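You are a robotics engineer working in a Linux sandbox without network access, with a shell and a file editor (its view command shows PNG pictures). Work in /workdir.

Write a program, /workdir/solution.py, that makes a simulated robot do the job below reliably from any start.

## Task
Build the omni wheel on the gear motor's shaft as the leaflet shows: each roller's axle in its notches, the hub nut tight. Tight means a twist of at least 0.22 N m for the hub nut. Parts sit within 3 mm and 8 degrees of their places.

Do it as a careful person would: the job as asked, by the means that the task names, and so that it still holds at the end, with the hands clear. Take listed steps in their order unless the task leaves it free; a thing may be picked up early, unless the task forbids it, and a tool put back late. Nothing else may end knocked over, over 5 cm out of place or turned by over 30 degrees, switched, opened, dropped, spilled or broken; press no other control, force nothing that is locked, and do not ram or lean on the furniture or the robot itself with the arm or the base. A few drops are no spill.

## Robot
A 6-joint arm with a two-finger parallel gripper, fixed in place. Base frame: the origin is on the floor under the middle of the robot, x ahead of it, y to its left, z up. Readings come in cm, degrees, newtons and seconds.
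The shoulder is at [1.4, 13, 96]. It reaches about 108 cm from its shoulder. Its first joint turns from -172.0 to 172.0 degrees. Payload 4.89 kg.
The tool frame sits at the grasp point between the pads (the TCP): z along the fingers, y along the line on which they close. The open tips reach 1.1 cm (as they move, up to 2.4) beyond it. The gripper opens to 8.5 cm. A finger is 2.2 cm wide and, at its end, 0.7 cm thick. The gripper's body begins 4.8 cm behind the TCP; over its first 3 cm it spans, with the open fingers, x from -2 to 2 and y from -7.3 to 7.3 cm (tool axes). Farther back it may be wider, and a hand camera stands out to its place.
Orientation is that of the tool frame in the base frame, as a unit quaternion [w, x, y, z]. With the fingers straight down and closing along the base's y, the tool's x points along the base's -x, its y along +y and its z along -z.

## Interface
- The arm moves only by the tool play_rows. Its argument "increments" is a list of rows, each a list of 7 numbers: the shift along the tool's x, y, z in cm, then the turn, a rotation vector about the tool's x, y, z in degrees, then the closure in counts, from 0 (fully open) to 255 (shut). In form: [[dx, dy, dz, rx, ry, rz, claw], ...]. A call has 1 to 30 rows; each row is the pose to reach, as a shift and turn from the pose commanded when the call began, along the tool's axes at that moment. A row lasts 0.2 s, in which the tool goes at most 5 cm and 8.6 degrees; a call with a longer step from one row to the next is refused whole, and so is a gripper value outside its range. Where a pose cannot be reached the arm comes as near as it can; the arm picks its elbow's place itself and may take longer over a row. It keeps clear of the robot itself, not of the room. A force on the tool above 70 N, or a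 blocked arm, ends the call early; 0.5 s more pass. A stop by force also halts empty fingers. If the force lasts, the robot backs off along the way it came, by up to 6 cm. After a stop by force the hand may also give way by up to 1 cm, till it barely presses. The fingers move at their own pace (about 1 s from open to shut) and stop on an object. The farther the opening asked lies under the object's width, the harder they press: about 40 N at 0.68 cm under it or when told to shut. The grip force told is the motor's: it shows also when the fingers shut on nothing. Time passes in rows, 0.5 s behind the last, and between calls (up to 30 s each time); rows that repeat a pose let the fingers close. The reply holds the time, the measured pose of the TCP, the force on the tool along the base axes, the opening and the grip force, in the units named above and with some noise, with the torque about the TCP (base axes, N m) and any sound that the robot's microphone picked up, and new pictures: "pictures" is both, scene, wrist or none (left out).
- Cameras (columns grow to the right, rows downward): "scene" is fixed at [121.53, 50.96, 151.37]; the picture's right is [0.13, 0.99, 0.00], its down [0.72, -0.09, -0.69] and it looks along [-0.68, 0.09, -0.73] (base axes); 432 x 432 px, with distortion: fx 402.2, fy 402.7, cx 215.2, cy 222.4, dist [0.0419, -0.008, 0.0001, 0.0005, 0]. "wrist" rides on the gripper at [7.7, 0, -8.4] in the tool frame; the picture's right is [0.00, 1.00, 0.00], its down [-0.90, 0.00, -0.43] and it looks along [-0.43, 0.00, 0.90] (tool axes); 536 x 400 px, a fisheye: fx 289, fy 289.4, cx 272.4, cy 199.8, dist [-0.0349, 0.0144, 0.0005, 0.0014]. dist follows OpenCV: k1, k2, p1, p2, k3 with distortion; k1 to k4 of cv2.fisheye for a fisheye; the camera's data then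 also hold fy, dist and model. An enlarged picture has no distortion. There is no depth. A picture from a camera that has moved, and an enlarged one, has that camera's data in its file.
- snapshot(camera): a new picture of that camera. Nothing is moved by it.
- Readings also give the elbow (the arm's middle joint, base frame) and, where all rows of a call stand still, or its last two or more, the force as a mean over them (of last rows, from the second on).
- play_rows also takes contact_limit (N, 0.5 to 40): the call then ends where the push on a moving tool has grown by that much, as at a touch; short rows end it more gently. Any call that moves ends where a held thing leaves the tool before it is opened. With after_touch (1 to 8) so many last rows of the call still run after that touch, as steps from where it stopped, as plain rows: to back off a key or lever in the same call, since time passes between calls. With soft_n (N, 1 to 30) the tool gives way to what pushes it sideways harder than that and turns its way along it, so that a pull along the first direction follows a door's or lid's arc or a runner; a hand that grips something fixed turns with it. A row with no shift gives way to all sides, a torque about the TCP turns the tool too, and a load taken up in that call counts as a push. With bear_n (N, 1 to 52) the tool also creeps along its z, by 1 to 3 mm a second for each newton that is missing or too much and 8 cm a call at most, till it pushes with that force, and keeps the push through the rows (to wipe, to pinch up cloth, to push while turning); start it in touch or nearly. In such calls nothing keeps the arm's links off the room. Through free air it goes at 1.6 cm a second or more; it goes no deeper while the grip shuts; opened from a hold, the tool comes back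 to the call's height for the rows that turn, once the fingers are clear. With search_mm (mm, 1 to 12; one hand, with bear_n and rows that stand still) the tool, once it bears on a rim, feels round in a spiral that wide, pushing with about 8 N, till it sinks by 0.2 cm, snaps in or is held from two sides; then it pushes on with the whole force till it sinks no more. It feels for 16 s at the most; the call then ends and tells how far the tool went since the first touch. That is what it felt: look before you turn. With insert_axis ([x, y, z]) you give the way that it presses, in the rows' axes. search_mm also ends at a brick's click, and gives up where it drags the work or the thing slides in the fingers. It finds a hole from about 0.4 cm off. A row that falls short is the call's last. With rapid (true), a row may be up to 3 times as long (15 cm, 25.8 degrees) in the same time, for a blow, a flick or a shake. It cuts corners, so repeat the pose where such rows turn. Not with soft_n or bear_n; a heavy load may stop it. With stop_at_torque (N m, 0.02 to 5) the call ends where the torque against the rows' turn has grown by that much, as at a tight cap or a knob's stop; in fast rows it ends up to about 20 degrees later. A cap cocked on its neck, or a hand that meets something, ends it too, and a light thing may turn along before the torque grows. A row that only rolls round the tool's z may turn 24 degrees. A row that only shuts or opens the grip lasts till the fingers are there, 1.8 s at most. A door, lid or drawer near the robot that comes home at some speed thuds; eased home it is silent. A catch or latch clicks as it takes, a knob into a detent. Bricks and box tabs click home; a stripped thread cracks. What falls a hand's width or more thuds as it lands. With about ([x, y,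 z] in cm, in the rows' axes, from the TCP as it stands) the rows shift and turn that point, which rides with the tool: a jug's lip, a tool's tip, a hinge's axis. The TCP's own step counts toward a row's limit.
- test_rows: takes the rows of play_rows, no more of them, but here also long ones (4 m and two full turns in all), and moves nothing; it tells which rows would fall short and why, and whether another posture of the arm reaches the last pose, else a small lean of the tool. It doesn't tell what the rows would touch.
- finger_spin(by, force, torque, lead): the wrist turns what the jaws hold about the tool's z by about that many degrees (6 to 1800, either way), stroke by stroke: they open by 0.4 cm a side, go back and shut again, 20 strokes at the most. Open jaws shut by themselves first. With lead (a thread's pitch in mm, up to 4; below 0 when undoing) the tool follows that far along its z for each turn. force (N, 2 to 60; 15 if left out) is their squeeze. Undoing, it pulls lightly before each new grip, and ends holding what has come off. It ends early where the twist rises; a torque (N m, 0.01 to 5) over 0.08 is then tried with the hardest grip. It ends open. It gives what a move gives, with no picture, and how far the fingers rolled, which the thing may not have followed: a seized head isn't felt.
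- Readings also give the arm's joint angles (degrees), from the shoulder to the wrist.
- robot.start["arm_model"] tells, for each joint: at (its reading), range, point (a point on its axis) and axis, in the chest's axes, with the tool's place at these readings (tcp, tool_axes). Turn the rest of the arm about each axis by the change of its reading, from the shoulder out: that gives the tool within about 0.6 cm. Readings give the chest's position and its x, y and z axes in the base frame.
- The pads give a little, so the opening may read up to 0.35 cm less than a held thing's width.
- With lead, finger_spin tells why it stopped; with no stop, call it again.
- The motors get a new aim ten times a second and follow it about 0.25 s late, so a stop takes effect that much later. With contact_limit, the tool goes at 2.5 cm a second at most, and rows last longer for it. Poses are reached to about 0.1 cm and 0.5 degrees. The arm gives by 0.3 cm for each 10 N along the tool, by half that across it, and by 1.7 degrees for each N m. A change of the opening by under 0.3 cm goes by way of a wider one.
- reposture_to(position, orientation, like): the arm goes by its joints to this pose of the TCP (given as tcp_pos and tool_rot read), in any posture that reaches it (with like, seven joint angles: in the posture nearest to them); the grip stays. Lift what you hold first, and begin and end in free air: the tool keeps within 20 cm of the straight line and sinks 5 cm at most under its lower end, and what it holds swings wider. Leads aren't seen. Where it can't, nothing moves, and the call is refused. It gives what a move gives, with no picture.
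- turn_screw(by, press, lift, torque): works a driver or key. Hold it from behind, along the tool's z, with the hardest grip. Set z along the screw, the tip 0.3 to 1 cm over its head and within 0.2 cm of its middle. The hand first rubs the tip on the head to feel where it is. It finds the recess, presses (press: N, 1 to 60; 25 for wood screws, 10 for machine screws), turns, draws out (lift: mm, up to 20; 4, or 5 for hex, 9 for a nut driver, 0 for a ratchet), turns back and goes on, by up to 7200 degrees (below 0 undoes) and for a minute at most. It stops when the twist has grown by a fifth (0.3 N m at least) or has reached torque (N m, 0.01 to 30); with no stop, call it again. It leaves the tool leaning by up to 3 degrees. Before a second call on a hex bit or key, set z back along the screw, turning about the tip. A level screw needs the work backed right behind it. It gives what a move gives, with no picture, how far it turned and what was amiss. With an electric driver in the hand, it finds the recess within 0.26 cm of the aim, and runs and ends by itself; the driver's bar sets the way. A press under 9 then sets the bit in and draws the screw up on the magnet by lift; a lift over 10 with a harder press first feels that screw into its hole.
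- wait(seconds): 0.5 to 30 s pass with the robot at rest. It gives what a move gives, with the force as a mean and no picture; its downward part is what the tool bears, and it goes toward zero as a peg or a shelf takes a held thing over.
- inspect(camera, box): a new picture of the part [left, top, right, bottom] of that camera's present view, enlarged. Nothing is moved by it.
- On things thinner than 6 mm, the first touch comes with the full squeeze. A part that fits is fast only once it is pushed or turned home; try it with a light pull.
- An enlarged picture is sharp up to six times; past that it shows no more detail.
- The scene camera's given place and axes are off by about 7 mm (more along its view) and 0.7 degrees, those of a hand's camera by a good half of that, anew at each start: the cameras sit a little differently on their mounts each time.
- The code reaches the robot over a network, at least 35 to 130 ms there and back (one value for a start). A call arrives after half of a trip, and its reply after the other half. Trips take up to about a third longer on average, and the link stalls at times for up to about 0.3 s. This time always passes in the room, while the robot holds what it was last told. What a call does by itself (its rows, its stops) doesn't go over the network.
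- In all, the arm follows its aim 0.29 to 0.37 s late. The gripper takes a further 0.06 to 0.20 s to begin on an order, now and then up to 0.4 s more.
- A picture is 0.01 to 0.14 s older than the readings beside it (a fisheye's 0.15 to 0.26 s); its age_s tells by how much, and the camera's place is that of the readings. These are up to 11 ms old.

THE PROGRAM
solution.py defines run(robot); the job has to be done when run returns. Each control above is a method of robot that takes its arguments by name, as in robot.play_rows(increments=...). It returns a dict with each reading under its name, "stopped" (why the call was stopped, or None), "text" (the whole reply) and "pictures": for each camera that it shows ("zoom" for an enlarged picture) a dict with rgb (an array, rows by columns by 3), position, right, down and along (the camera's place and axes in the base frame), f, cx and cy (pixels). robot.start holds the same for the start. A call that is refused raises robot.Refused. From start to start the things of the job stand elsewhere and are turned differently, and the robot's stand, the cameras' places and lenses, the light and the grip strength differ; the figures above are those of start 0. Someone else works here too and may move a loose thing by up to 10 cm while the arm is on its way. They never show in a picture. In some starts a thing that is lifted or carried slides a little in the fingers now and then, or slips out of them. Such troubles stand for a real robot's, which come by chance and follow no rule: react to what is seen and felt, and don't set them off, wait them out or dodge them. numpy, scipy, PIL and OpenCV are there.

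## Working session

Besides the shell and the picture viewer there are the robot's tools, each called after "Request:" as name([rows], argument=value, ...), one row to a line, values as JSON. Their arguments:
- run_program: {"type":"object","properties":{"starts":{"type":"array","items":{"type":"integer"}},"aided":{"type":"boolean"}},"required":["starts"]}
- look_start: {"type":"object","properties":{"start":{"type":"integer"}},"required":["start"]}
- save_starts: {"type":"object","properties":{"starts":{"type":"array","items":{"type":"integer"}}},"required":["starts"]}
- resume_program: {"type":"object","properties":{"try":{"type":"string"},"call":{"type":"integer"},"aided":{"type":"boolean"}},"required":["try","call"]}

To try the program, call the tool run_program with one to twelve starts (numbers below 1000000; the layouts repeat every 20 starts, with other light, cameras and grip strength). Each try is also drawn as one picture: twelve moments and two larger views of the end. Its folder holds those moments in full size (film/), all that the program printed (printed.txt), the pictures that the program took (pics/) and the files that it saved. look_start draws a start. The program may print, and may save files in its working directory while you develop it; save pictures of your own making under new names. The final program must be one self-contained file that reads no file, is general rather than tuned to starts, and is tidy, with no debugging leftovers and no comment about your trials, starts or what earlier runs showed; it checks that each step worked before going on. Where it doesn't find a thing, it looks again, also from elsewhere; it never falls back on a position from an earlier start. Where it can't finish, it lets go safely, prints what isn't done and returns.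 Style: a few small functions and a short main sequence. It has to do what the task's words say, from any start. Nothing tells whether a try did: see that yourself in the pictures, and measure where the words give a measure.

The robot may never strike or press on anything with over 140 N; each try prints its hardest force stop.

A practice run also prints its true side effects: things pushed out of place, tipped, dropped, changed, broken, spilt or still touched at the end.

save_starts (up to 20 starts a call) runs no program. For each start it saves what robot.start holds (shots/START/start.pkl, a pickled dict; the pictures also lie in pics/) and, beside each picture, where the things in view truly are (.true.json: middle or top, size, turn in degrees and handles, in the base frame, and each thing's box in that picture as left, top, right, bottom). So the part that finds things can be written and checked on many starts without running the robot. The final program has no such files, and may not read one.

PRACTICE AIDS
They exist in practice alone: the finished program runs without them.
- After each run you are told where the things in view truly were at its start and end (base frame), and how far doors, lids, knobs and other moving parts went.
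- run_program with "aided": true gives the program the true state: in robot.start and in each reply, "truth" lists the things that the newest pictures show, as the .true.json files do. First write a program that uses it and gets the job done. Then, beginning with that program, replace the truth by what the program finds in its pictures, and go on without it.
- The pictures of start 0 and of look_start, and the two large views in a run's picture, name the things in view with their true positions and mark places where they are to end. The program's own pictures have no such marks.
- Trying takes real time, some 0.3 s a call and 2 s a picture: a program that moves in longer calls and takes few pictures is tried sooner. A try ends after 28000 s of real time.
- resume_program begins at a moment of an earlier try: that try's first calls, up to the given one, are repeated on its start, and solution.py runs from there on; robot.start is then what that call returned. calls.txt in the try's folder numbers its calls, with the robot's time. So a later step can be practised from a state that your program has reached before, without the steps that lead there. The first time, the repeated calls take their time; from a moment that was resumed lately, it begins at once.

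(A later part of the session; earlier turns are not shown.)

```bash
cd /workdir && sed -n 430,830p solution.py
```

```text
        return end, side, heading((-link @ pose[:3, 0], link @ pose[:3, 1]))

    def reaches(self, pose, spare=0.8):
        end, _, roll = self.wrist(pose)
        return norm(end - self.base) < UPPER_ARM + FOREARM - spare and abs(roll) < 165

    def drawn_in(self, pose):
        """The pose, brought toward the base as far as the reach asks."""
        place = self.polar(pose)
        while place[1] > 50 and norm(self.wrist(self.placed(*place))[0] - self.base) > UPPER_ARM + FOREARM - 0.4:
            place[1] -= 0.25
        return self.placed(*place)

    def vantage(self, point, twist=0.0, lean=0.0, height=TRAVEL, aside=0.0):
        """A pose that points at the point from this height above it, leaning no more than the reach asks.
        aside shifts the hand so that its camera comes that much nearer to the line of the fingers."""
        bearing, radius = self.polar(pose_of(point))[:2]
        for out in np.arange(lean, 46, 5):
            pose = self.placed(bearing, radius, point[2], twist, out)
            pose = pose @ pose_of((-aside, 0, -height / np.cos(np.radians(out))))
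            if self.reaches(pose, 1.5):
                break
        return self.drawn_in(pose)

    def play(self, poses, **options):
        """Plays one row for each pose; tells whether the call ran to its end."""
        steps = [inv(self.aim) @ pose for pose in poses]
        rows = [[*map(float, step[:3, 3]), *map(float, turn_of(step)), self.claw] for step in steps]
        self.reading = self.robot.play_rows(increments=rows, **options)
        self.aim = poses[-1]
        if self.reading["stopped"] or "bear_n" in options or apart(self.pose, self.aim) > 2:
            self.resync()
        return not self.reading["stopped"]

    def resync(self):
        self.aim, self.trust = self.pose, 0.2

    def move(self, goal, pace=4.5, turn=8.0, rest=2, **options):
        """Goes to the goal on an arc round the base, at most pace cm and turn degrees a row."""
        start, end = self.polar(self.aim), self.polar(goal)
        change = end - start
        way = norm([np.radians(change[0]) * max(start[1], end[1]), *change[1:3]])
        swing = abs(change[0] + change[3]) + norm(change[4:]) + 0.02 * abs(change[0]) * norm(end[4:])
        count = int(max(way / pace, swing / turn)) + 1
        poses = [self.placed(*place) for place in np.linspace(start, end, count + 1)[1:]] + [goal] * rest
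        size = 20 if swing > 150 else 30
        if not all(self.play(poses[i:i + size], **options) for i in range(0, len(poses), size)):
            return False
        if rest and not options and way < 8:
            miss = inv(self.aim) @ self.pose
            self.trust = self.trust + 1 if norm(miss[:3, 3]) < 0.35 else 1.2
            self.aim = self.aim @ pose_of(miss[:3, 3] / self.trust, turn_of(miss) / self.trust)
        return True

    def go(self, goal, **options):
        """A move through free air."""
        if not self.move(goal, **options):
            raise Setback(f"the arm was stopped: {self.reading['stopped']}")

    def grip(self, width):
        """Sets the opening; 0 shuts the fingers with their full force."""
        self.claw = int(np.interp(width, [0, 1.12, 2.15, 3.5, 5.24, 6.85, OPEN], [255, 220, 190, 150, 100, 50, 0]))
        self.play([self.aim])
        self.play([self.aim] * 2)

    def press(self, force, search_mm):
        """Bears straight down and feels round for the way in."""
        down = [float(v) for v in -self.aim[2, :3]]
        self.play([self.aim] * 5, bear_n=force, search_mm=search_mm, insert_axis=down)


# ---------------------------------------------------------------- grasps

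# A grasp in the part's frame: the tool's pose, the part's width between the pads, the opening to come with,
# and what speaks against it.
Grasp = namedtuple("Grasp", "tool width opening cost")


def grasp(twist, pitch, roll, width, lowest, cost, play=1.4, along=0.0):
    """A grasp whose lowest finger corner lies at the height lowest."""
    sin_pitch, sin_roll = np.sin(np.radians([pitch, roll]))
    height = lowest + 1.1 * abs(sin_pitch) + (width / 2 + 1.25) * abs(sin_roll)
    tool = (pose_of((along, 0, 0)) @ spin(twist) @ pose_of(turn=(roll, 0, 0))
            @ pose_of((0.8 * sin_pitch, 0, height), (0, -pitch, 0)) @ FINGERS_DOWN)
    return Grasp(backed(tool, tip(width)), width, width + play, cost + abs(pitch) / 15 + abs(roll) / 15)


def grasps_of(part):
    leans = (0, 10, 20, 30, 38, 45, 52)
    if part is HUB:
        return [grasp(twist, pitch, 0, 2.6, ARMS_TOP + 0.25, 0) for twist in range(0, 360, 60) for pitch in leans]
    if part is COVER:
        return [grasp(twist, pitch, 0, 4.3, 0.72, 0) for twist in range(0, 360, 15) for pitch in leans]
    if part is NUT:
        return [grasp(twist, pitch, 0, NUT_WIDTH, 0.35, 0, 1.6) for twist in range(0, 360, 15) for pitch in leans]
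    pitches = sorted({*leans, *(-lean for lean in leans)})
    across = [grasp(twist, pitch, roll, 2.6, lowest, 1.2 * (lowest + 1) + 1.2 - play + abs(along), play, along)
              for twist, pitch, (roll, lowest), play, along
              in product((0, 180), pitches, ((0, -1), (0, -0.6), (12, -1.1), (-12, -1.1)), (1.2, 0.7), (0, 0.5, -0.5))]
    by_pins = [grasp(twist, pitch, 0, 5.8, -1.0, 2.2, 1.0) for twist in (90, 270) for pitch in pitches]
    return across + by_pins


def clearance(arm, tool, width, opening, obstacles):
    """The least distance between the obstacle points and the hand, on its way in along its axis, or the wrist."""
    x, y, z = carry(inv(tool), obstacles).T
    half, end = opening / 2, tip(width)
    boxes = [(0, 1.1, half + 0.75, end), (0, 1.1, half + 1.3, end - 0.6), (0, 1.4, half + 3.1, end - 3.6),
             (0, 2.0, half + 3.7, end - 5.6), (0, 2.0, 7.0, -5.0), (-0.75, 4.6, 3.9, -8.0), (7.0, 3.5, 1.7, -7.8)]
    hand = min(np.maximum(np.maximum(abs(x - mid) - dx, abs(y) - dy), z - dz).min() for mid, dx, dy, dz in boxes)
    wrist, side, _ = arm.wrist(tool)
    links = [wrist + 7 * k * side for k in range(3)] + [wrist + 8 * k * unit(arm.base - wrist) for k in (1, 2)]
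    return min(hand, min(norm(obstacles - link, axis=1).min() for link in links) - 5.5)


# ---------------------------------------------------------------- the bench: what is known of it

def ring(radius, height):
    return np.c_[circle(radius, int(12 * radius) + 6), np.full(int(12 * radius) + 6, height)]


def levelled(roller):
    """A roller's pose, turned about the axle till its y is level."""
    axle = roller[:3, 0]
    return pose_of(roller[:3, 3], (0, 0, heading(axle))) @ pose_of(turn=(0, slant(axle) - 90, 0))


class Bench:
    """The arm, its hand camera and what they have found out."""

    def __init__(self, robot):
        self.robot, self.arm = robot, Arm(robot)
        self.mount = np.zeros(6)
        self.level = self.arm.base[2] - BENCH_BELOW_CHEST
        self.colour = np.array([0.93, 1, 0.86]) * np.percentile(robot.start["pictures"]["scene"]["rgb"][..., 1], 75)
        self.lens = Shot(robot.start["pictures"]["wrist"], self.colour, self.mount)
        self.middle = self.plate = self.motor = self.wheel = None
        self.chart = self.usable = self.leeway = self.cards = None
        self.held = self.hold = None
        self.leads, self.taken = {}, []
        self.dice = np.random.default_rng(0)
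        self.setbacks, self.nut_on = 0, False

    @property
    def holding(self):
        return self.held is not None and self.arm.width > 1.5

    def snapshot(self, camera="wrist"):
        picture = self.robot.snapshot(camera=camera)["pictures"][camera]
        return Shot(picture, self.colour, self.mount if camera == "wrist" else np.zeros(6))

    def zoom(self, point, radius):
        """An enlarged picture of the ball of this radius round the point."""
        point = carry(self.lens.tool @ inv(self.arm.pose), point)
        size = np.array(self.lens.pixels.shape[1::-1])
        half = np.clip(self.lens.picture["f"] * np.arctan(radius / norm(point - self.lens.given[:3, 3])), 45, 160)
        centre = np.clip(self.lens.project(point), half, size - half)
        box = [int(v) for v in (*(centre - half), *(centre + half))]
        return Shot(self.robot.inspect(camera="wrist", box=box)["pictures"]["zoom"], self.colour, self.mount)

    def travel(self, goal, rest=3):
        """Goes to the goal over everything that stands on the bench."""
        arm, height = self.arm, self.level + TRAVEL - 2
        if arm.aim[2, 3] < height - 0.5:
            arm.go(arm.drawn_in(raised(arm.aim, height - arm.aim[2, 3])), rest=0)
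        if goal[2, 3] < height:
            arm.go(arm.drawn_in(raised(goal, height - goal[2, 3])), rest=0)
        arm.go(goal, rest=rest)

    def view(self, point, radius, *how, **options):
        """An enlarged picture of the point from one of the arm's vantages."""
        self.travel(self.arm.vantage(point, *how, **options))
        return self.zoom(point, radius)

    def fixtures(self, with_wheel=True):
        """Points on the motor and on the wheel."""
        rings = [(r, 0.2) for r in (3, 3.7, 4.4, PLATE_HALF)] + [(2.2, 0.8), (2.2, 1.4)]
        rings += [(GEARBOX_RADIUS, z) for z in np.linspace(2, 7, 7)]
        rings += [(1.1, SHOULDER), (0.7, 8.5), (0.7, 9.5), (0.7, HEX_TOP), (0.4, 11.3), (0.4, SHAFT_TIP)]
        if with_wheel and self.wheel is not None:
            rings += [(r, SHOULDER + z) for r in (3.5, 5.5, 7.4) for z in (-0.4, 1, 2.2)]
        return carry(self.motor, np.vstack([ring(*size) for size in rings]))

    def on_top(self, pose):
        """Whether this place is on the bench top, and not a drawing on a leaflet or something on the floor."""
        return self.usable[self.chart.cells(pose[:3, 3])]

    def cards_near(self, point):
        return self.cards[norm(self.cards[:, :2] - point[:2], axis=1) < 32]

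    def hiding(self, tool, point):
        """How much the motor and the wheel are in the way of the camera's sight of the point: 0 to 1."""
        points = self.fixtures(point[2] < self.level + 5) - point
        points = points[points[:, 2] > 2]
        if not len(points):
            return 0.0
        return ramp(norm(np.cross(points, unit(carry(tool, CAMERA_AT) - point)), axis=1).min(), 3, 0.5)


def chart_of(bench, shots, centre, half, step=0.25, height=1):
    return Chart(shots, (*centre[:2], bench.level + height), half, step, bench.wheel)


def sweep(bench, views):
    """Wide pictures of the bench from high above."""
    shots = []
    for bearing, radius, twist, lean in views:
        bench.travel(bench.arm.drawn_in(bench.arm.placed(bearing, radius, bench.level + 38, twist, lean)))
        shots.append(bench.snapshot())
    return shots


def spot_hub(bench):
    """Where the hub roughly lies, from the fixed camera's picture or else from a sweep of the hand's."""
    found = chart_of(bench, [bench.snapshot("scene")], bench.arm.base, 115, 0.4).find(HUB, 0.45)
    if not found or bench.setbacks % 2:
        shots = sweep(bench, [(bearing, 55, 0, 0) for bearing in range(-60, 100, 30)])
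        found = chart_of(bench, shots, bench.arm.base, 115, 0.4).find(HUB, 0.5)
    if not found:
        raise Setback("the hub is not in sight")
    return found[0]


def hub_near(bench, shot, place):
    found = chart_of(bench, [shot], place[:3, 3], 25).find(HUB, 0.5)
    if not found:
        raise Setback("the hub is not where it was seen")
    return raised(found[0], -1)


def learn_colour(bench, place):
    """Learns the bench top's colour in the hand camera, round this place. Gives the picture."""
    arm = bench.arm
    arm.go(arm.drawn_in(raised(arm.aim, max(0, bench.level + 32 - arm.aim[2, 3]))), rest=0)
    bench.travel(arm.vantage(place[:3, 3], height=30))
    shot = bench.snapshot()
    around = shot.project(carry(place, np.vstack([ring(radius, 0) for radius in (9, 11, 13)])))
    bench.colour = np.median(cv2.remap(shot.picture["rgb"], *np.float32(around.T[:, None]), cv2.INTER_LINEAR)[0], 0)
    return Shot(shot.picture, bench.colour, bench.mount)


def calibrate(bench):
    """Learns the hand camera's true place and the bench's height from several views of the hub."""
    bench.mount[:] = 0
    hub, shots, upright = spot_hub(bench), [], (1, 1, 1, 0, 0, 5)
    hub = hub_near(bench, learn_colour(bench, hub), hub)
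    for how in ((0, 0, 22), (-80, 0, 17, 8), (-80, 0, 14), (-150, 10, 19), (0, 25, 14), (90, 20, 18), (100, 0, 17, 8)):
        shots.append(bench.view(hub[:3, 3] + (0, 0, 1), 10, *how))
        hub, _ = fit(shots[-1:], HUB, hub_near(bench, shots[-1], hub), upright)
        hub, share = fit(shots, HUB, hub, upright, 1.6, (0.5,) * 6)
    if share < 0.6:
        raise Setback("the views of the hub do not agree")
    bench.level, bench.middle = hub[2, 3], hub[:3, 3]


def survey_views(bench):
    """Bearing from the kit, radius, twist and lean for each picture; after a setback also from behind and afar."""
    if bench.motor is None:
        views = [(20, 52, 0, 0), (16, 70, 0, 24), (-12, 70, 0, 24), (-40, 70, 0, 24), (-44, 52, 0, 0), (-12, 52, 0, 0)]
    else:
        views = [(22, 52, 0, 0), (16, 70, 0, 24), (-16, 70, 0, 24), (-22, 52, 0, 0)]
    if bench.setbacks:
        views += [(-42, 50, 0, 0), (-38, 68, 0, 20), (-16, 88, -130, 25), (14, 88, -150, 25), (38, 68, 0, 20),
                  (42, 50, 0, 0), (0, 42, 0, 10)]
    return views


def note_leads(bench, chart, part, least):
    """Puts the places at which the chart shows this kind of part before the earlier leads."""
    leads = [pose for pose in chart.find(part, least) if bench.on_top(pose)]
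    earlier = [old for old in bench.leads.get(part.name, []) if all(apart(old, new) > 3 for new in leads)]
    bench.leads[part.name] = leads + earlier


def survey(bench):
    """Charts the bench: where the large things stand, and where each kind of part seems to lie."""
    bearing = heading(bench.middle - bench.arm.base)
    shots = sweep(bench, [(bearing + turn, *view) for turn, *view in survey_views(bench)])
    chart = chart_of(bench, shots, bench.middle, 70)
    top, large = chart.regions()
    bench.chart, bench.usable, bench.leeway, bench.taken = chart, top & ~large, chart.distance_to(large), []
    heights = np.minimum(CARD_SLOPE * (chart.distance_to(~large) + 0.5), CARD_HEIGHT)
    bench.cards = (chart.points + heights[..., None] * [0, 0, 1])[::4, ::4][large[::4, ::4]]
    for part, least in ((PLATE, 0.3), (HUB, 0.33), (COVER, 0.3), (ROLLER, 0.35), (NUT, 0.35)):
        note_leads(bench, chart, part, least)


def measure_shaft(bench, guess):
    """The pose of the motor's shaft, x toward a corner of its hexagon, from two opposite views; None if not there."""
    shots, places = [], []
    for twist in (100, -100):
        shots.append(bench.view(raised(guess, HEX_TOP)[:3, 3], 2.6, twist, height=6, aside=CAMERA_AT[0]))
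        guess, share = fit(shots[-1:], GEARBOX, guess, GEARBOX.slack, 1.2)
        if share < 0.5:
            return None
        places.append(guess[:3, 3])
    yaw = hexagon_yaw(shots, np.add(places, (0, 0, HEX_TOP)))
    return pose_of(np.mean(places, 0), (0, 0, yaw))


def find_motor(bench):
    survey(bench)
    for lead in bench.leads["plate"]:
        shaft = measure_shaft(bench, raised(lead, -1))
        if shaft is not None:
            bench.motor, bench.middle = shaft, shaft[:3, 3]
            bench.plate = pose_of(shaft[:3, 3], turn_of(lead))
            return
    raise Setback("the motor is not in sight")


# ---------------------------------------------------------------- picking up and putting down

def measure(bench, part, shots, guesses, reach=0.8):
    """The pose of a loose part, from the guess that fits best, and the share of its outline that is seen."""
    if part is ROLLER:
        guesses = [guess @ pose_of(turn=(0, tilt, 0)) for guess in guesses for tilt in (0, 20, -20)]
    pose, share = max((fit(shots, part, guess, part.slack, reach) for guess in guesses), key=lambda found: found[1])
    if part is NUT and abs(pose[2, 3] - bench.level) < 0.35:
        pose, share = fit(shots, part, raised(pose, bench.level - pose[2, 3]), (1, 1, 0, 0, 0, 0), reach)
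    return levelled(pose) if part is ROLLER else pose, share


def best_view(bench, point):
    """A picture of the point from where the motor and the wheel hide it least and the hand has room."""
    arm, obstacles = bench.arm, np.vstack([bench.fixtures(), bench.cards_near(point)])

    def cost(how):
        tool = arm.vantage(point, *how)
        cramped = max(0, 1.5 - clearance(arm, tool, OPEN, OPEN, obstacles))
        return bench.hiding(tool, point) + cramped + abs(how[0]) / 500 + abs(how[3]) / 25

    return bench.view(point, 10.5, *min(product((0, 50, -50, 100, -100, 140, -140), [0], [TRAVEL], (0, -8)), key=cost))


def follow(bench, part, lead, again=True):
    """Looks closely at a lead. Gives the pose of the part there, or near it, and the picture; else None."""
    shot, guesses = best_view(bench, lead[:3, 3]), []
    for height in (1, 3) if part in STARS else (1,):
        found = filter(bench.on_top, chart_of(bench, [shot], lead[:3, 3], 13, height=height).find(part, 0.3))
        guesses += [raised(pose, part.rest - 1) for pose in sorted(found, key=lambda pose: apart(pose, lead))[:1]]
    if not guesses:
        return None
    pose, share = measure(bench, part, [shot], guesses)
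    if apart(pose, lead) > 3:
        return follow(bench, part, guesses[0], False) if again else None
    return (pose, shot) if share > 0.55 and abs(pose[2, 0]) < 0.7 else None


def locate(bench, part):
    """Follows the leads, then those of a new survey, till a loose part is found."""
    for fresh in (False, True):
        if fresh:
            survey(bench)
        while bench.leads[part.name]:
            found = follow(bench, part, bench.leads[part.name].pop(0))
            if found:
                return found
    raise Setback(f"no loose {part.name} is in sight")


def obstacles_round(bench, part, pose, shot):
    """Points on top of whatever lies or stands round the part."""
    aloft = pose[2, 3] > bench.level + 5
    points = [np.vstack([bench.fixtures(not aloft), bench.cards_near(pose[:3, 3])])]
    if aloft and part is ROLLER and bench.wheel is not None:
        arms = carry(bench.wheel, HUB.outline(np.array([0, 0, 1e3]))[0])
        rollers = carry(bench.wheel, ring(AXLE_RADIUS, AXLE_HEIGHT + ROLLER_MID))
        return np.vstack([*points, arms, rollers[norm(rollers - pose[:3, 3], axis=1) > 3.5]])
    chart = Chart([shot], pose[:3, 3] + (0, 0, 1.3 - part.rest), 9, 0.3)
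    beyond = (abs(carry(inv(pose), chart.points)[..., :2]) - abs(part.footprint).max(0)).max(-1)
    off_plate = abs(carry(inv(bench.plate), chart.points)[..., :2]).max(-1) > PLATE_HALF + 1
    floor = bench.level + (SHOULDER if aloft else 0)
    for colour, height in (("red", 2.4), ("blue", 1.0), ("yellow", 1.6), ("dark", 1.3), ("wood", 0.5)):
        there = (chart.layers[colour] > 0.6) & (beyond > 0.4) & (off_plate | (colour != "dark"))
        there = cv2.morphologyEx(np.uint8(there), cv2.MORPH_OPEN, np.ones((5, 5) if colour == "dark" else (3, 3))) > 0
        points.append(np.c_[chart.points[there][:, :2], np.full(there.sum(), floor + height)])
    return np.vstack(points)


def choose_grasp(bench, part, pose, obstacles):
    """The grasp within reach that keeps best clear of the obstacles; after setbacks the choice varies."""
    arm, rated = bench.arm, []
    for option in grasps_of(part):
        tool = pose @ option.tool
        if slant(-tool[:3, 2]) < 56 and arm.reaches(tool) and arm.reaches(backed(tool, 3)):
            luck = bench.dice.uniform(0, 0.4 * bench.setbacks)
            rated.append((option.cost + (arm.polar(tool)[3] / 180) ** 2 + luck, option))
    least, best = np.inf, None
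    for cost, option in sorted(rated, key=lambda entry: entry[0]):
        if cost < least:
            tool = pose @ option.tool
            cost += 8 * max(0, 0.45 - clearance(arm, tool, option.width, option.opening, obstacles))
            cost += bench.hiding(backed(tool, READY), pose[:3, 3])
            least, best = (cost, option) if cost < least else (least, best)
    if best is None:
        raise Setback(f"the {part.name} is out of reach")
    return best


def approach(bench, part, pose, shot):
```

```bash
cd /workdir && sed -n 830,1230p solution.py
```

```text
def approach(bench, part, pose, shot):
    """Brings the open hand before the part and measures it again from there. Gives its pose and the grasp."""
    arm, obstacles = bench.arm, obstacles_round(bench, part, pose, shot)
    for _ in range(3):
        chosen = choose_grasp(bench, part, pose, obstacles)
        tool = pose @ chosen.tool
        distance = max(READY, (bench.level + TRAVEL - 2 - tool[2, 3]) / -tool[2, 2])
        bench.travel(arm.drawn_in(backed(tool, distance)), rest=0)
        arm.go(arm.drawn_in(backed(tool, READY)), pace=2.5, rest=3)
        close = bench.zoom(pose[:3, 3], 9 if part in STARS else 4.5)
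        before, (pose, share) = pose, measure(bench, part, [shot, close], [pose], 0.5)
        if share < 0.3:
            raise Setback(f"the {part.name} is not where it was")
        if norm(before[:3, 3] - pose[:3, 3]) < 0.35 and norm(turn_of(inv(before) @ pose)) < 7:
            break
    return pose, chosen


def pick(bench, part, pose, shot):
    """Takes the part up and lifts it clear of the things on the bench."""
    arm = bench.arm
    bench.leads[part.name].insert(0, pose)
    pose, chosen = approach(bench, part, pose, shot)
    tool = pose @ chosen.tool
    arm.grip(chosen.opening)
    arm.go(backed(tool, 3), pace=1.5, rest=1)
    arm.move(tool, pace=0.5, contact_limit=8)
    if norm(arm.pose[:3, 3] - tool[:3, 3]) > 0.7:
        raise Setback(f"the fingers met something above the {part.name}")
    arm.grip(0)
    if not -0.45 < arm.width - chosen.width < 0.3:
        raise Setback(f"the fingers missed the {part.name}")
    bench.leads[part.name].pop(0)
    bench.taken = [(spot, size) for spot, size in bench.taken if norm(spot - pose[:2, 3]) > 2]
    bench.held, bench.hold = part, inv(arm.pose) @ pose
    bench.hold[1, 3] = 0
    if part is ROLLER:
        bench.hold = FINGERS_DOWN @ levelled(FINGERS_DOWN @ bench.hold)
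    if part in STARS:
        bench.chart.erase(part, pose)
    if part is not ROLLER and apart(pose, bench.motor) < 1.5:
        lifted = raised(arm.aim, max(1, bench.level + OVER_SHAFT - pose[2, 3]))
    else:
        lifted = backed(arm.aim, CARRY / -tool[2, 2])
    arm.go(arm.drawn_in(lifted), pace=1.5, rest=0)


def check_hold(bench):
    """Measures how the held part now sits in the fingers."""
    part, pose = bench.held, bench.arm.pose @ bench.hold
    if not bench.holding:
        raise Setback(f"the {part.name} has slipped out")
    pose, share = fit([bench.zoom(pose[:3, 3], 8 if part in STARS else 4)], part, pose, part.slide, 0.7)
    if share > 0.25:
        bench.hold = inv(bench.arm.pose) @ pose


def convey(bench, goal):
    """Carries the held part to the tool pose goal: low over the bench, and high only to pass the motor."""
    arm, part, axis = bench.arm, bench.held, bench.motor[:2, 3]
    reach = (2.2 if bench.wheel is None else 7.4) + abs(part.footprint).max() + 1.5
    keep_off = reach + 2.5 * (part not in STARS)
    start, end = arm.aim @ bench.hold, goal @ bench.hold
    path = np.linspace(start[:2, 3], end[:2, 3], 60)
    gaps = norm(path - axis, axis=1)
    high = bench.level + OVER_SHAFT + part.rest
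    if gaps.min() < min(keep_off, gaps[0] - 0.3) or start[2, 3] > bench.level + SHOULDER:
        if start[2, 3] < bench.level + SHOULDER:
            beside = axis + np.clip(gaps[0], reach, keep_off) * unit(path[np.argmax(gaps < keep_off)] - axis)
            arm.go(arm.drawn_in(pose_of((*(beside - path[0]), 0)) @ arm.aim), pace=3, rest=0)
        arm.go(arm.drawn_in(raised(arm.aim, max(0, high - start[2, 3]))), pace=3, rest=0)
        arm.go(arm.drawn_in(raised(goal, max(0, high - end[2, 3]))), pace=3, rest=0)
    arm.go(arm.drawn_in(goal), pace=2, rest=3)


def release(bench):
    """Opens the fingers a little, draws them back and opens them wide."""
    arm = bench.arm
    arm.grip(min(arm.width + 0.9, OPEN))
    bench.held = None
    arm.go(arm.drawn_in(backed(arm.aim, 2)), pace=1, rest=0)
    arm.go(arm.drawn_in(backed(arm.aim, 5)), pace=2.5, rest=0)
    arm.grip(OPEN)


def free_spot(bench, near, radius):
    """The nearest bare place in easy reach, well off the bench's edge and the wheel, with a free way to it."""
    chart, axis = bench.chart, bench.motor[:2, 3]
    points = chart.points[..., :2]
    room = chart.distance_to(chart.layers["bench"] < 0.7)
    for spot, size in bench.taken:
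        room = np.minimum(room, norm(points - spot, axis=-1) - size)
    leeway = np.min([bench.leeway[chart.cells(axis + k * (points - axis))] for k in np.linspace(0.3, 1, 8)], 0)
    inland = chart.distance_to(~bench.usable & (bench.leeway > 0))
    lacks = (radius + 3 - room, radius + 12 - norm(points - axis, axis=-1), 3 * (11 - leeway), 13 - inland,
             3 * (norm(points - bench.arm.base[:2], axis=-1) - 84))
    cost = norm(points - near, axis=-1) + 12 * np.maximum(lacks, 0).sum(0) + 1000 * (room < radius + 0.5)
    bench.taken.append((points[np.unravel_index(cost.argmin(), cost.shape)], radius))
    return bench.taken[-1][0]


def set_aside(bench):
    """Puts the held part down on a free spot, from where it can be taken straight from above."""
    arm, part = bench.arm, bench.held
    now = arm.aim @ bench.hold
    spot = free_spot(bench, now[:2, 3], abs(part.footprint).max())
    turn = heading(spot - arm.base[:2]) - heading(now[:3, 3] - arm.base)
    place = pose_of((*spot, bench.level + part.rest), (0, 0, heading(now[:3, 0]) + turn))
    convey(bench, raised(place, CARRY) @ inv(bench.hold))
    check_hold(bench)
    arm.go(raised(place, 1.5) @ inv(bench.hold), pace=1.5, rest=0)
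    arm.move(raised(place, -0.5) @ inv(bench.hold), pace=0.3, contact_limit=3)
    bench.leads[part.name].insert(0, place)
    release(bench)


def tool_for(bench, seats, lean):
    """Of seats that serve equally, the one that the held part is best brought to; None if all need more lean."""
    arm, rated = bench.arm, []
    for seat in seats:
        tool = seat @ inv(bench.hold)
        if slant(-tool[:3, 2]) < lean and arm.reaches(raised(tool, 2), 0.4):
            twist, out = arm.polar(tool)[3:5]
            rated.append(((twist / 90) ** 2 + (slant(-tool[:3, 2]) - 0.5 * out) / 2 + apart(tool, arm.aim) / 20, seat))
    return min(rated, key=lambda entry: entry[0])[1] if rated else None


def fetch(bench, part, seats, lean, found=None):
    """Takes a part up so that it can be put on one of the seats, by way of the bench if need be. Gives that seat."""
    for _ in range(3):
        pick(bench, part, *(found or locate(bench, part)))
        seat = tool_for(bench, seats, lean)
        if seat is not None and (part is not ROLLER or abs(bench.hold[0, 0]) > 0.9):
            return seat
        set_aside(bench)
        found = None
    raise Setback(f"the {part.name} cannot be taken from above")


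def insert(bench, seat, hover, force):
    """Lowers the held part onto its seat from this height above it, and keeps hold of it."""
    arm, part = bench.arm, bench.held

    def gap():
        return (arm.pose @ bench.hold)[2, 3] - seat[2, 3]

    convey(bench, raised(seat, hover) @ inv(bench.hold))
    for _ in range(4):
        check_hold(bench)
        arm.go(arm.drawn_in(raised(seat, hover - 0.6) @ inv(bench.hold)), pace=0.5, turn=3)
        arm.move(raised(seat, -0.4) @ inv(bench.hold), pace=0.3, contact_limit=force)
        if gap() > 0.25 and bench.holding:
            arm.press(force + 2, 3)
        if gap() < 0.25:
            return
        arm.go(arm.drawn_in(raised(arm.aim, hover - gap())), pace=1, rest=3)
    raise Setback(f"the {part.name} does not go into its place")


# ---------------------------------------------------------------- the steps of the job

def move_away(bench, part, radius):
    """Sets aside the parts of this kind within the radius of the motor, the outer first. Tells if there was one."""
    leads, moved = sorted(bench.leads[part.name], key=lambda lead: -apart(lead, bench.motor)), False
    bench.leads[part.name] = [lead for lead in bench.leads[part.name] if apart(lead, bench.motor) >= radius]
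    for lead in leads[len(bench.leads[part.name]):]:
        found = follow(bench, part, lead)
        if found and apart(found[0], bench.motor) < radius:
            pick(bench, part, *found)
            set_aside(bench)
            moved = True
        elif found:
            bench.leads[part.name].append(found[0])
    return moved


def clear_motor(bench):
    """Moves the parts that would come to lie under the wheel, till a look from both sides shows no more."""
    if bench.setbacks:
        survey(bench)
    foot = bench.motor[:3, 3]
    for _ in range(3):
        for twist in (-100, 100):
            chart = chart_of(bench, [bench.view(foot, 16, twist)], foot, 14)
            note_leads(bench, chart, ROLLER, 0.35)
            note_leads(bench, chart, NUT, 0.45)
        if not move_away(bench, ROLLER, 13) | move_away(bench, NUT, 11.5):
            return


def view_wheel(bench):
    return [bench.view(raised(bench.motor, SHOULDER + 1)[:3, 3], 10, twist, height=11) for twist in (-50, 50)]


def seated(shots, part, seat, slack):
    """The part's measured pose if it sits on the seat, else None."""
    pose, share = fit(shots, part, seat, slack, 0.7)
    off = inv(seat) @ pose
    return pose if share > 0.4 and norm(off[:3, 3]) < 0.25 and norm(turn_of(off)) < 6 else None


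def on_motor(bench, part):
    """Seeks a part on the shaft or on the wheel. Gives its pose and a picture, or None."""
    shots, least, best = view_wheel(bench), 0.4, None
    for height in np.arange(SHOULDER, SHAFT_TIP + 1):
        chart = Chart(shots, raised(bench.motor, height + 1)[:3, 3], 12)
        for guess in chart.find(part, 0.25)[:1]:
            pose, share = fit(shots, part, raised(guess, -1), HUB.slack, 1.2)
            if share > least and pose[2, 3] > bench.level + 5:
                least, best = share, (pose, shots[0])
    return best


def take_off(bench, part):
    """Puts the part back on the bench if it has been left on the motor."""
    found = on_motor(bench, part)
    if found:
        pick(bench, part, *found)
        set_aside(bench)


def mount_star(bench, part, seat):
    """Puts the hub or the cover on its seat, at any sixth of a turn. Gives its measured pose."""
    seat = fetch(bench, part, [seat @ spin(60 * k) for k in range(6)], 55)
    insert(bench, seat, bench.level + OVER_SHAFT - seat[2, 3], 6)
    release(bench)
    pose = seated(view_wheel(bench), part, seat, (0.3, 0.3, 1, 2, 2, 5))
    if pose is None:
        raise Setback(f"the {part.name} does not sit in its place")
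    return pose


def mount_hub(bench):
    if bench.setbacks:
        take_off(bench, HUB)
    if bench.setbacks > 1:
        find_motor(bench)
    bench.wheel = mount_star(bench, HUB, raised(bench.motor, SHOULDER))


def check_rollers(bench):
    """Gives the slots without a well seated roller, and a roller that lies astray on the wheel, if any."""
    shots = view_wheel(bench)
    wheel = seated(shots, HUB, bench.wheel, (0.2, 0.2, 0.2, 2, 2, 4))
    bench.wheel = bench.wheel if wheel is None else wheel
    slots = [bench.wheel @ spin(30 + 60 * k) @ pose_of((AXLE_RADIUS, 0, AXLE_HEIGHT), (0, 0, 90)) for k in range(6)]
    chart = Chart(shots[:1], bench.wheel[:3, 3] + (0, 0, 1.5), 12)
    empty, stray = list(range(6)), None
    for guess in chart.find(ROLLER, 0.3):
        k = np.argmin([apart(guess, slot) for slot in slots])
        at_slot = k in empty and apart(guess, slots[k]) < 1
        if at_slot and seated(shots, ROLLER, slots[k], (0.3, 0.3, 0.5, 0, 6, 6)) is not None:
            empty.remove(k)
            continue
        pose, share = measure(bench, ROLLER, shots, [guess])
        if share > 0.4 and pose[2, 3] > bench.wheel[2, 3]:
            stray = pose, shots[0]
    return [slots[k] for k in empty], stray


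def mount_rollers(bench):
    for _ in range(10):
        empty, stray = check_rollers(bench)
        if not empty:
            return
        seats = [slot @ spin(flip) @ pose_of(turn=(roll, 0, 0))
                 for slot, flip, roll in product(empty, (0, 180), (0, 4, -4))]
        insert(bench, fetch(bench, ROLLER, seats, 13, stray), 2.6, 3)
        release(bench)
    raise Setback("a roller does not stay in its notches")


def mount_cover(bench):
    if bench.setbacks:
        take_off(bench, COVER)
        mount_rollers(bench)
    mount_star(bench, COVER, raised(bench.wheel, ARMS_TOP))


def nut_seat(bench, height):
    return raised(bench.motor, SHOULDER + ARMS_TOP + COVER_HEIGHT + height)


def reach_round_nut(bench, twist):
    """Brings the open fingers to both sides of the nut on the shaft."""
    arm = bench.arm
    goal = arm.placed(*arm.polar(nut_seat(bench, 0.8 + tip(NUT_WIDTH)))[:3], twist)
    arm.grip(NUT_WIDTH + 1.7)
    bench.held = None
    if norm(arm.aim[:3, 3] - goal[:3, 3]) > 1.5:
        bench.travel(raised(goal, 3))
    arm.go(goal, pace=1)


def start_nut(bench):
    """Turns the nut under a light push till a light pull shows that the thread holds."""
    arm = bench.arm
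    for _ in range(3):
        reach_round_nut(bench, 130)
        arm.grip(0)
        if abs(arm.width - NUT_WIDTH) > 0.5:
            raise Setback("the nut is not on the shaft")
        for _ in range(2):
            arm.play([arm.aim @ spin(7.5 * k) for k in range(1, 19)], bear_n=6)
        arm.go(raised(arm.aim, 0.2), pace=0.2)
        fast = not arm.move(raised(arm.aim, 0.6), pace=0.1, contact_limit=4)
        if fast:
            return
        arm.press(6, 3)
    raise Setback("the nut does not take the thread")


def spin_nut(bench, degrees, torque):
    """Turns the nut on; tells whether the twist has reached the torque."""
    arm = bench.arm
    reach_round_nut(bench, np.clip(arm.polar(arm.aim)[3], -150, 130))
    arm.reading = bench.robot.finger_spin(by=degrees, torque=torque, lead=PITCH_MM)
    arm.resync()
    return "torque asked" in (arm.reading["stopped"] or "")


def tighten_nut(bench):
    """Runs the nut down till it is tight, gives it a firmer last turn, and checks that it lies on the cover."""
    if not any(spin_nut(bench, 900, 1.4 * TIGHT_NM) for _ in range(6)):
        raise Setback("the nut does not get tight")
    spin_nut(bench, 30, 1.9 * TIGHT_NM)
    release(bench)
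    if seated(view_wheel(bench), NUT, nut_seat(bench, 0), (0.2, 0.2, 0.5, 2, 2, 0)) is None:
        raise Setback("the nut does not lie on the cover")


def mount_nut(bench):
    found = on_motor(bench, NUT) if bench.setbacks else None
    on_shaft = found is not None and apart(found[0], bench.motor) < 0.25
    if not on_shaft:
        seats = [nut_seat(bench, THREAD) @ spin(yaw) for yaw in range(0, 360, 15)]
        insert(bench, fetch(bench, NUT, seats, 5, found), 2.4, 4)
    bench.nut_on = True
    if not on_shaft or found[0][2, 3] > nut_seat(bench, 0.4)[2, 3]:
        start_nut(bench)
    tighten_nut(bench)


def strip_wheel(bench):
    """Takes the wheel apart again, to get at a part that has fallen under it."""
    survey(bench)
    for part in [COVER] + [ROLLER] * 6 + [HUB]:
        take_off(bench, part)
    bench.wheel = None
    survey(bench)


# ---------------------------------------------------------------- the job

FIND = {calibrate: "find the kit", find_motor: "find the motor"}
STRIP = {strip_wheel: "free what lies under the wheel"}
BUILD = {clear_motor: "make room for the wheel", mount_hub: "put the hub on the shaft",
         mount_rollers: "lay the six rollers in their notches", mount_cover: "put the cover on",
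         mount_nut: "screw the nut tight"}


def let_go(bench):
    """Puts down what is held, if that can be done, and draws the open hand back."""
    for may_carry in (True, True, False):
        bench.arm.resync()
        with suppress(Setback, bench.robot.Refused):
            return set_aside(bench) if may_carry and bench.holding else release(bench)


def persist(bench, step):
    """Does a step, anew after each setback. Gives None when it is done, else the last setback."""
    bench.setbacks = 0
    while True:
        try:
            return step(bench)
        except (Setback, bench.robot.Refused) as setback:
            print(f"Setback: {str(setback).split(';')[0]}.")
            let_go(bench)
            bench.setbacks += 1
            if bench.setbacks == TRIES:
                return setback


def work(bench, steps):
    """Does the steps in their order. Gives None when all are done, else a report of what is not."""
    for done, step in enumerate(steps):
        trouble = persist(bench, step)
        if trouble:
            return f"Not done: {', '.join(list(steps.values())[done:])}. The trouble: {trouble}."
    return None


def run(robot):
    bench = Bench(robot)
    report = work(bench, FIND | BUILD)
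    if report and bench.wheel is not None and not bench.nut_on:
        report = work(bench, STRIP | BUILD)
    bench.arm.move(bench.arm.drawn_in(raised(bench.arm.aim, 10)))
    print(report or "Done: the wheel is built and its nut is tight.")
```

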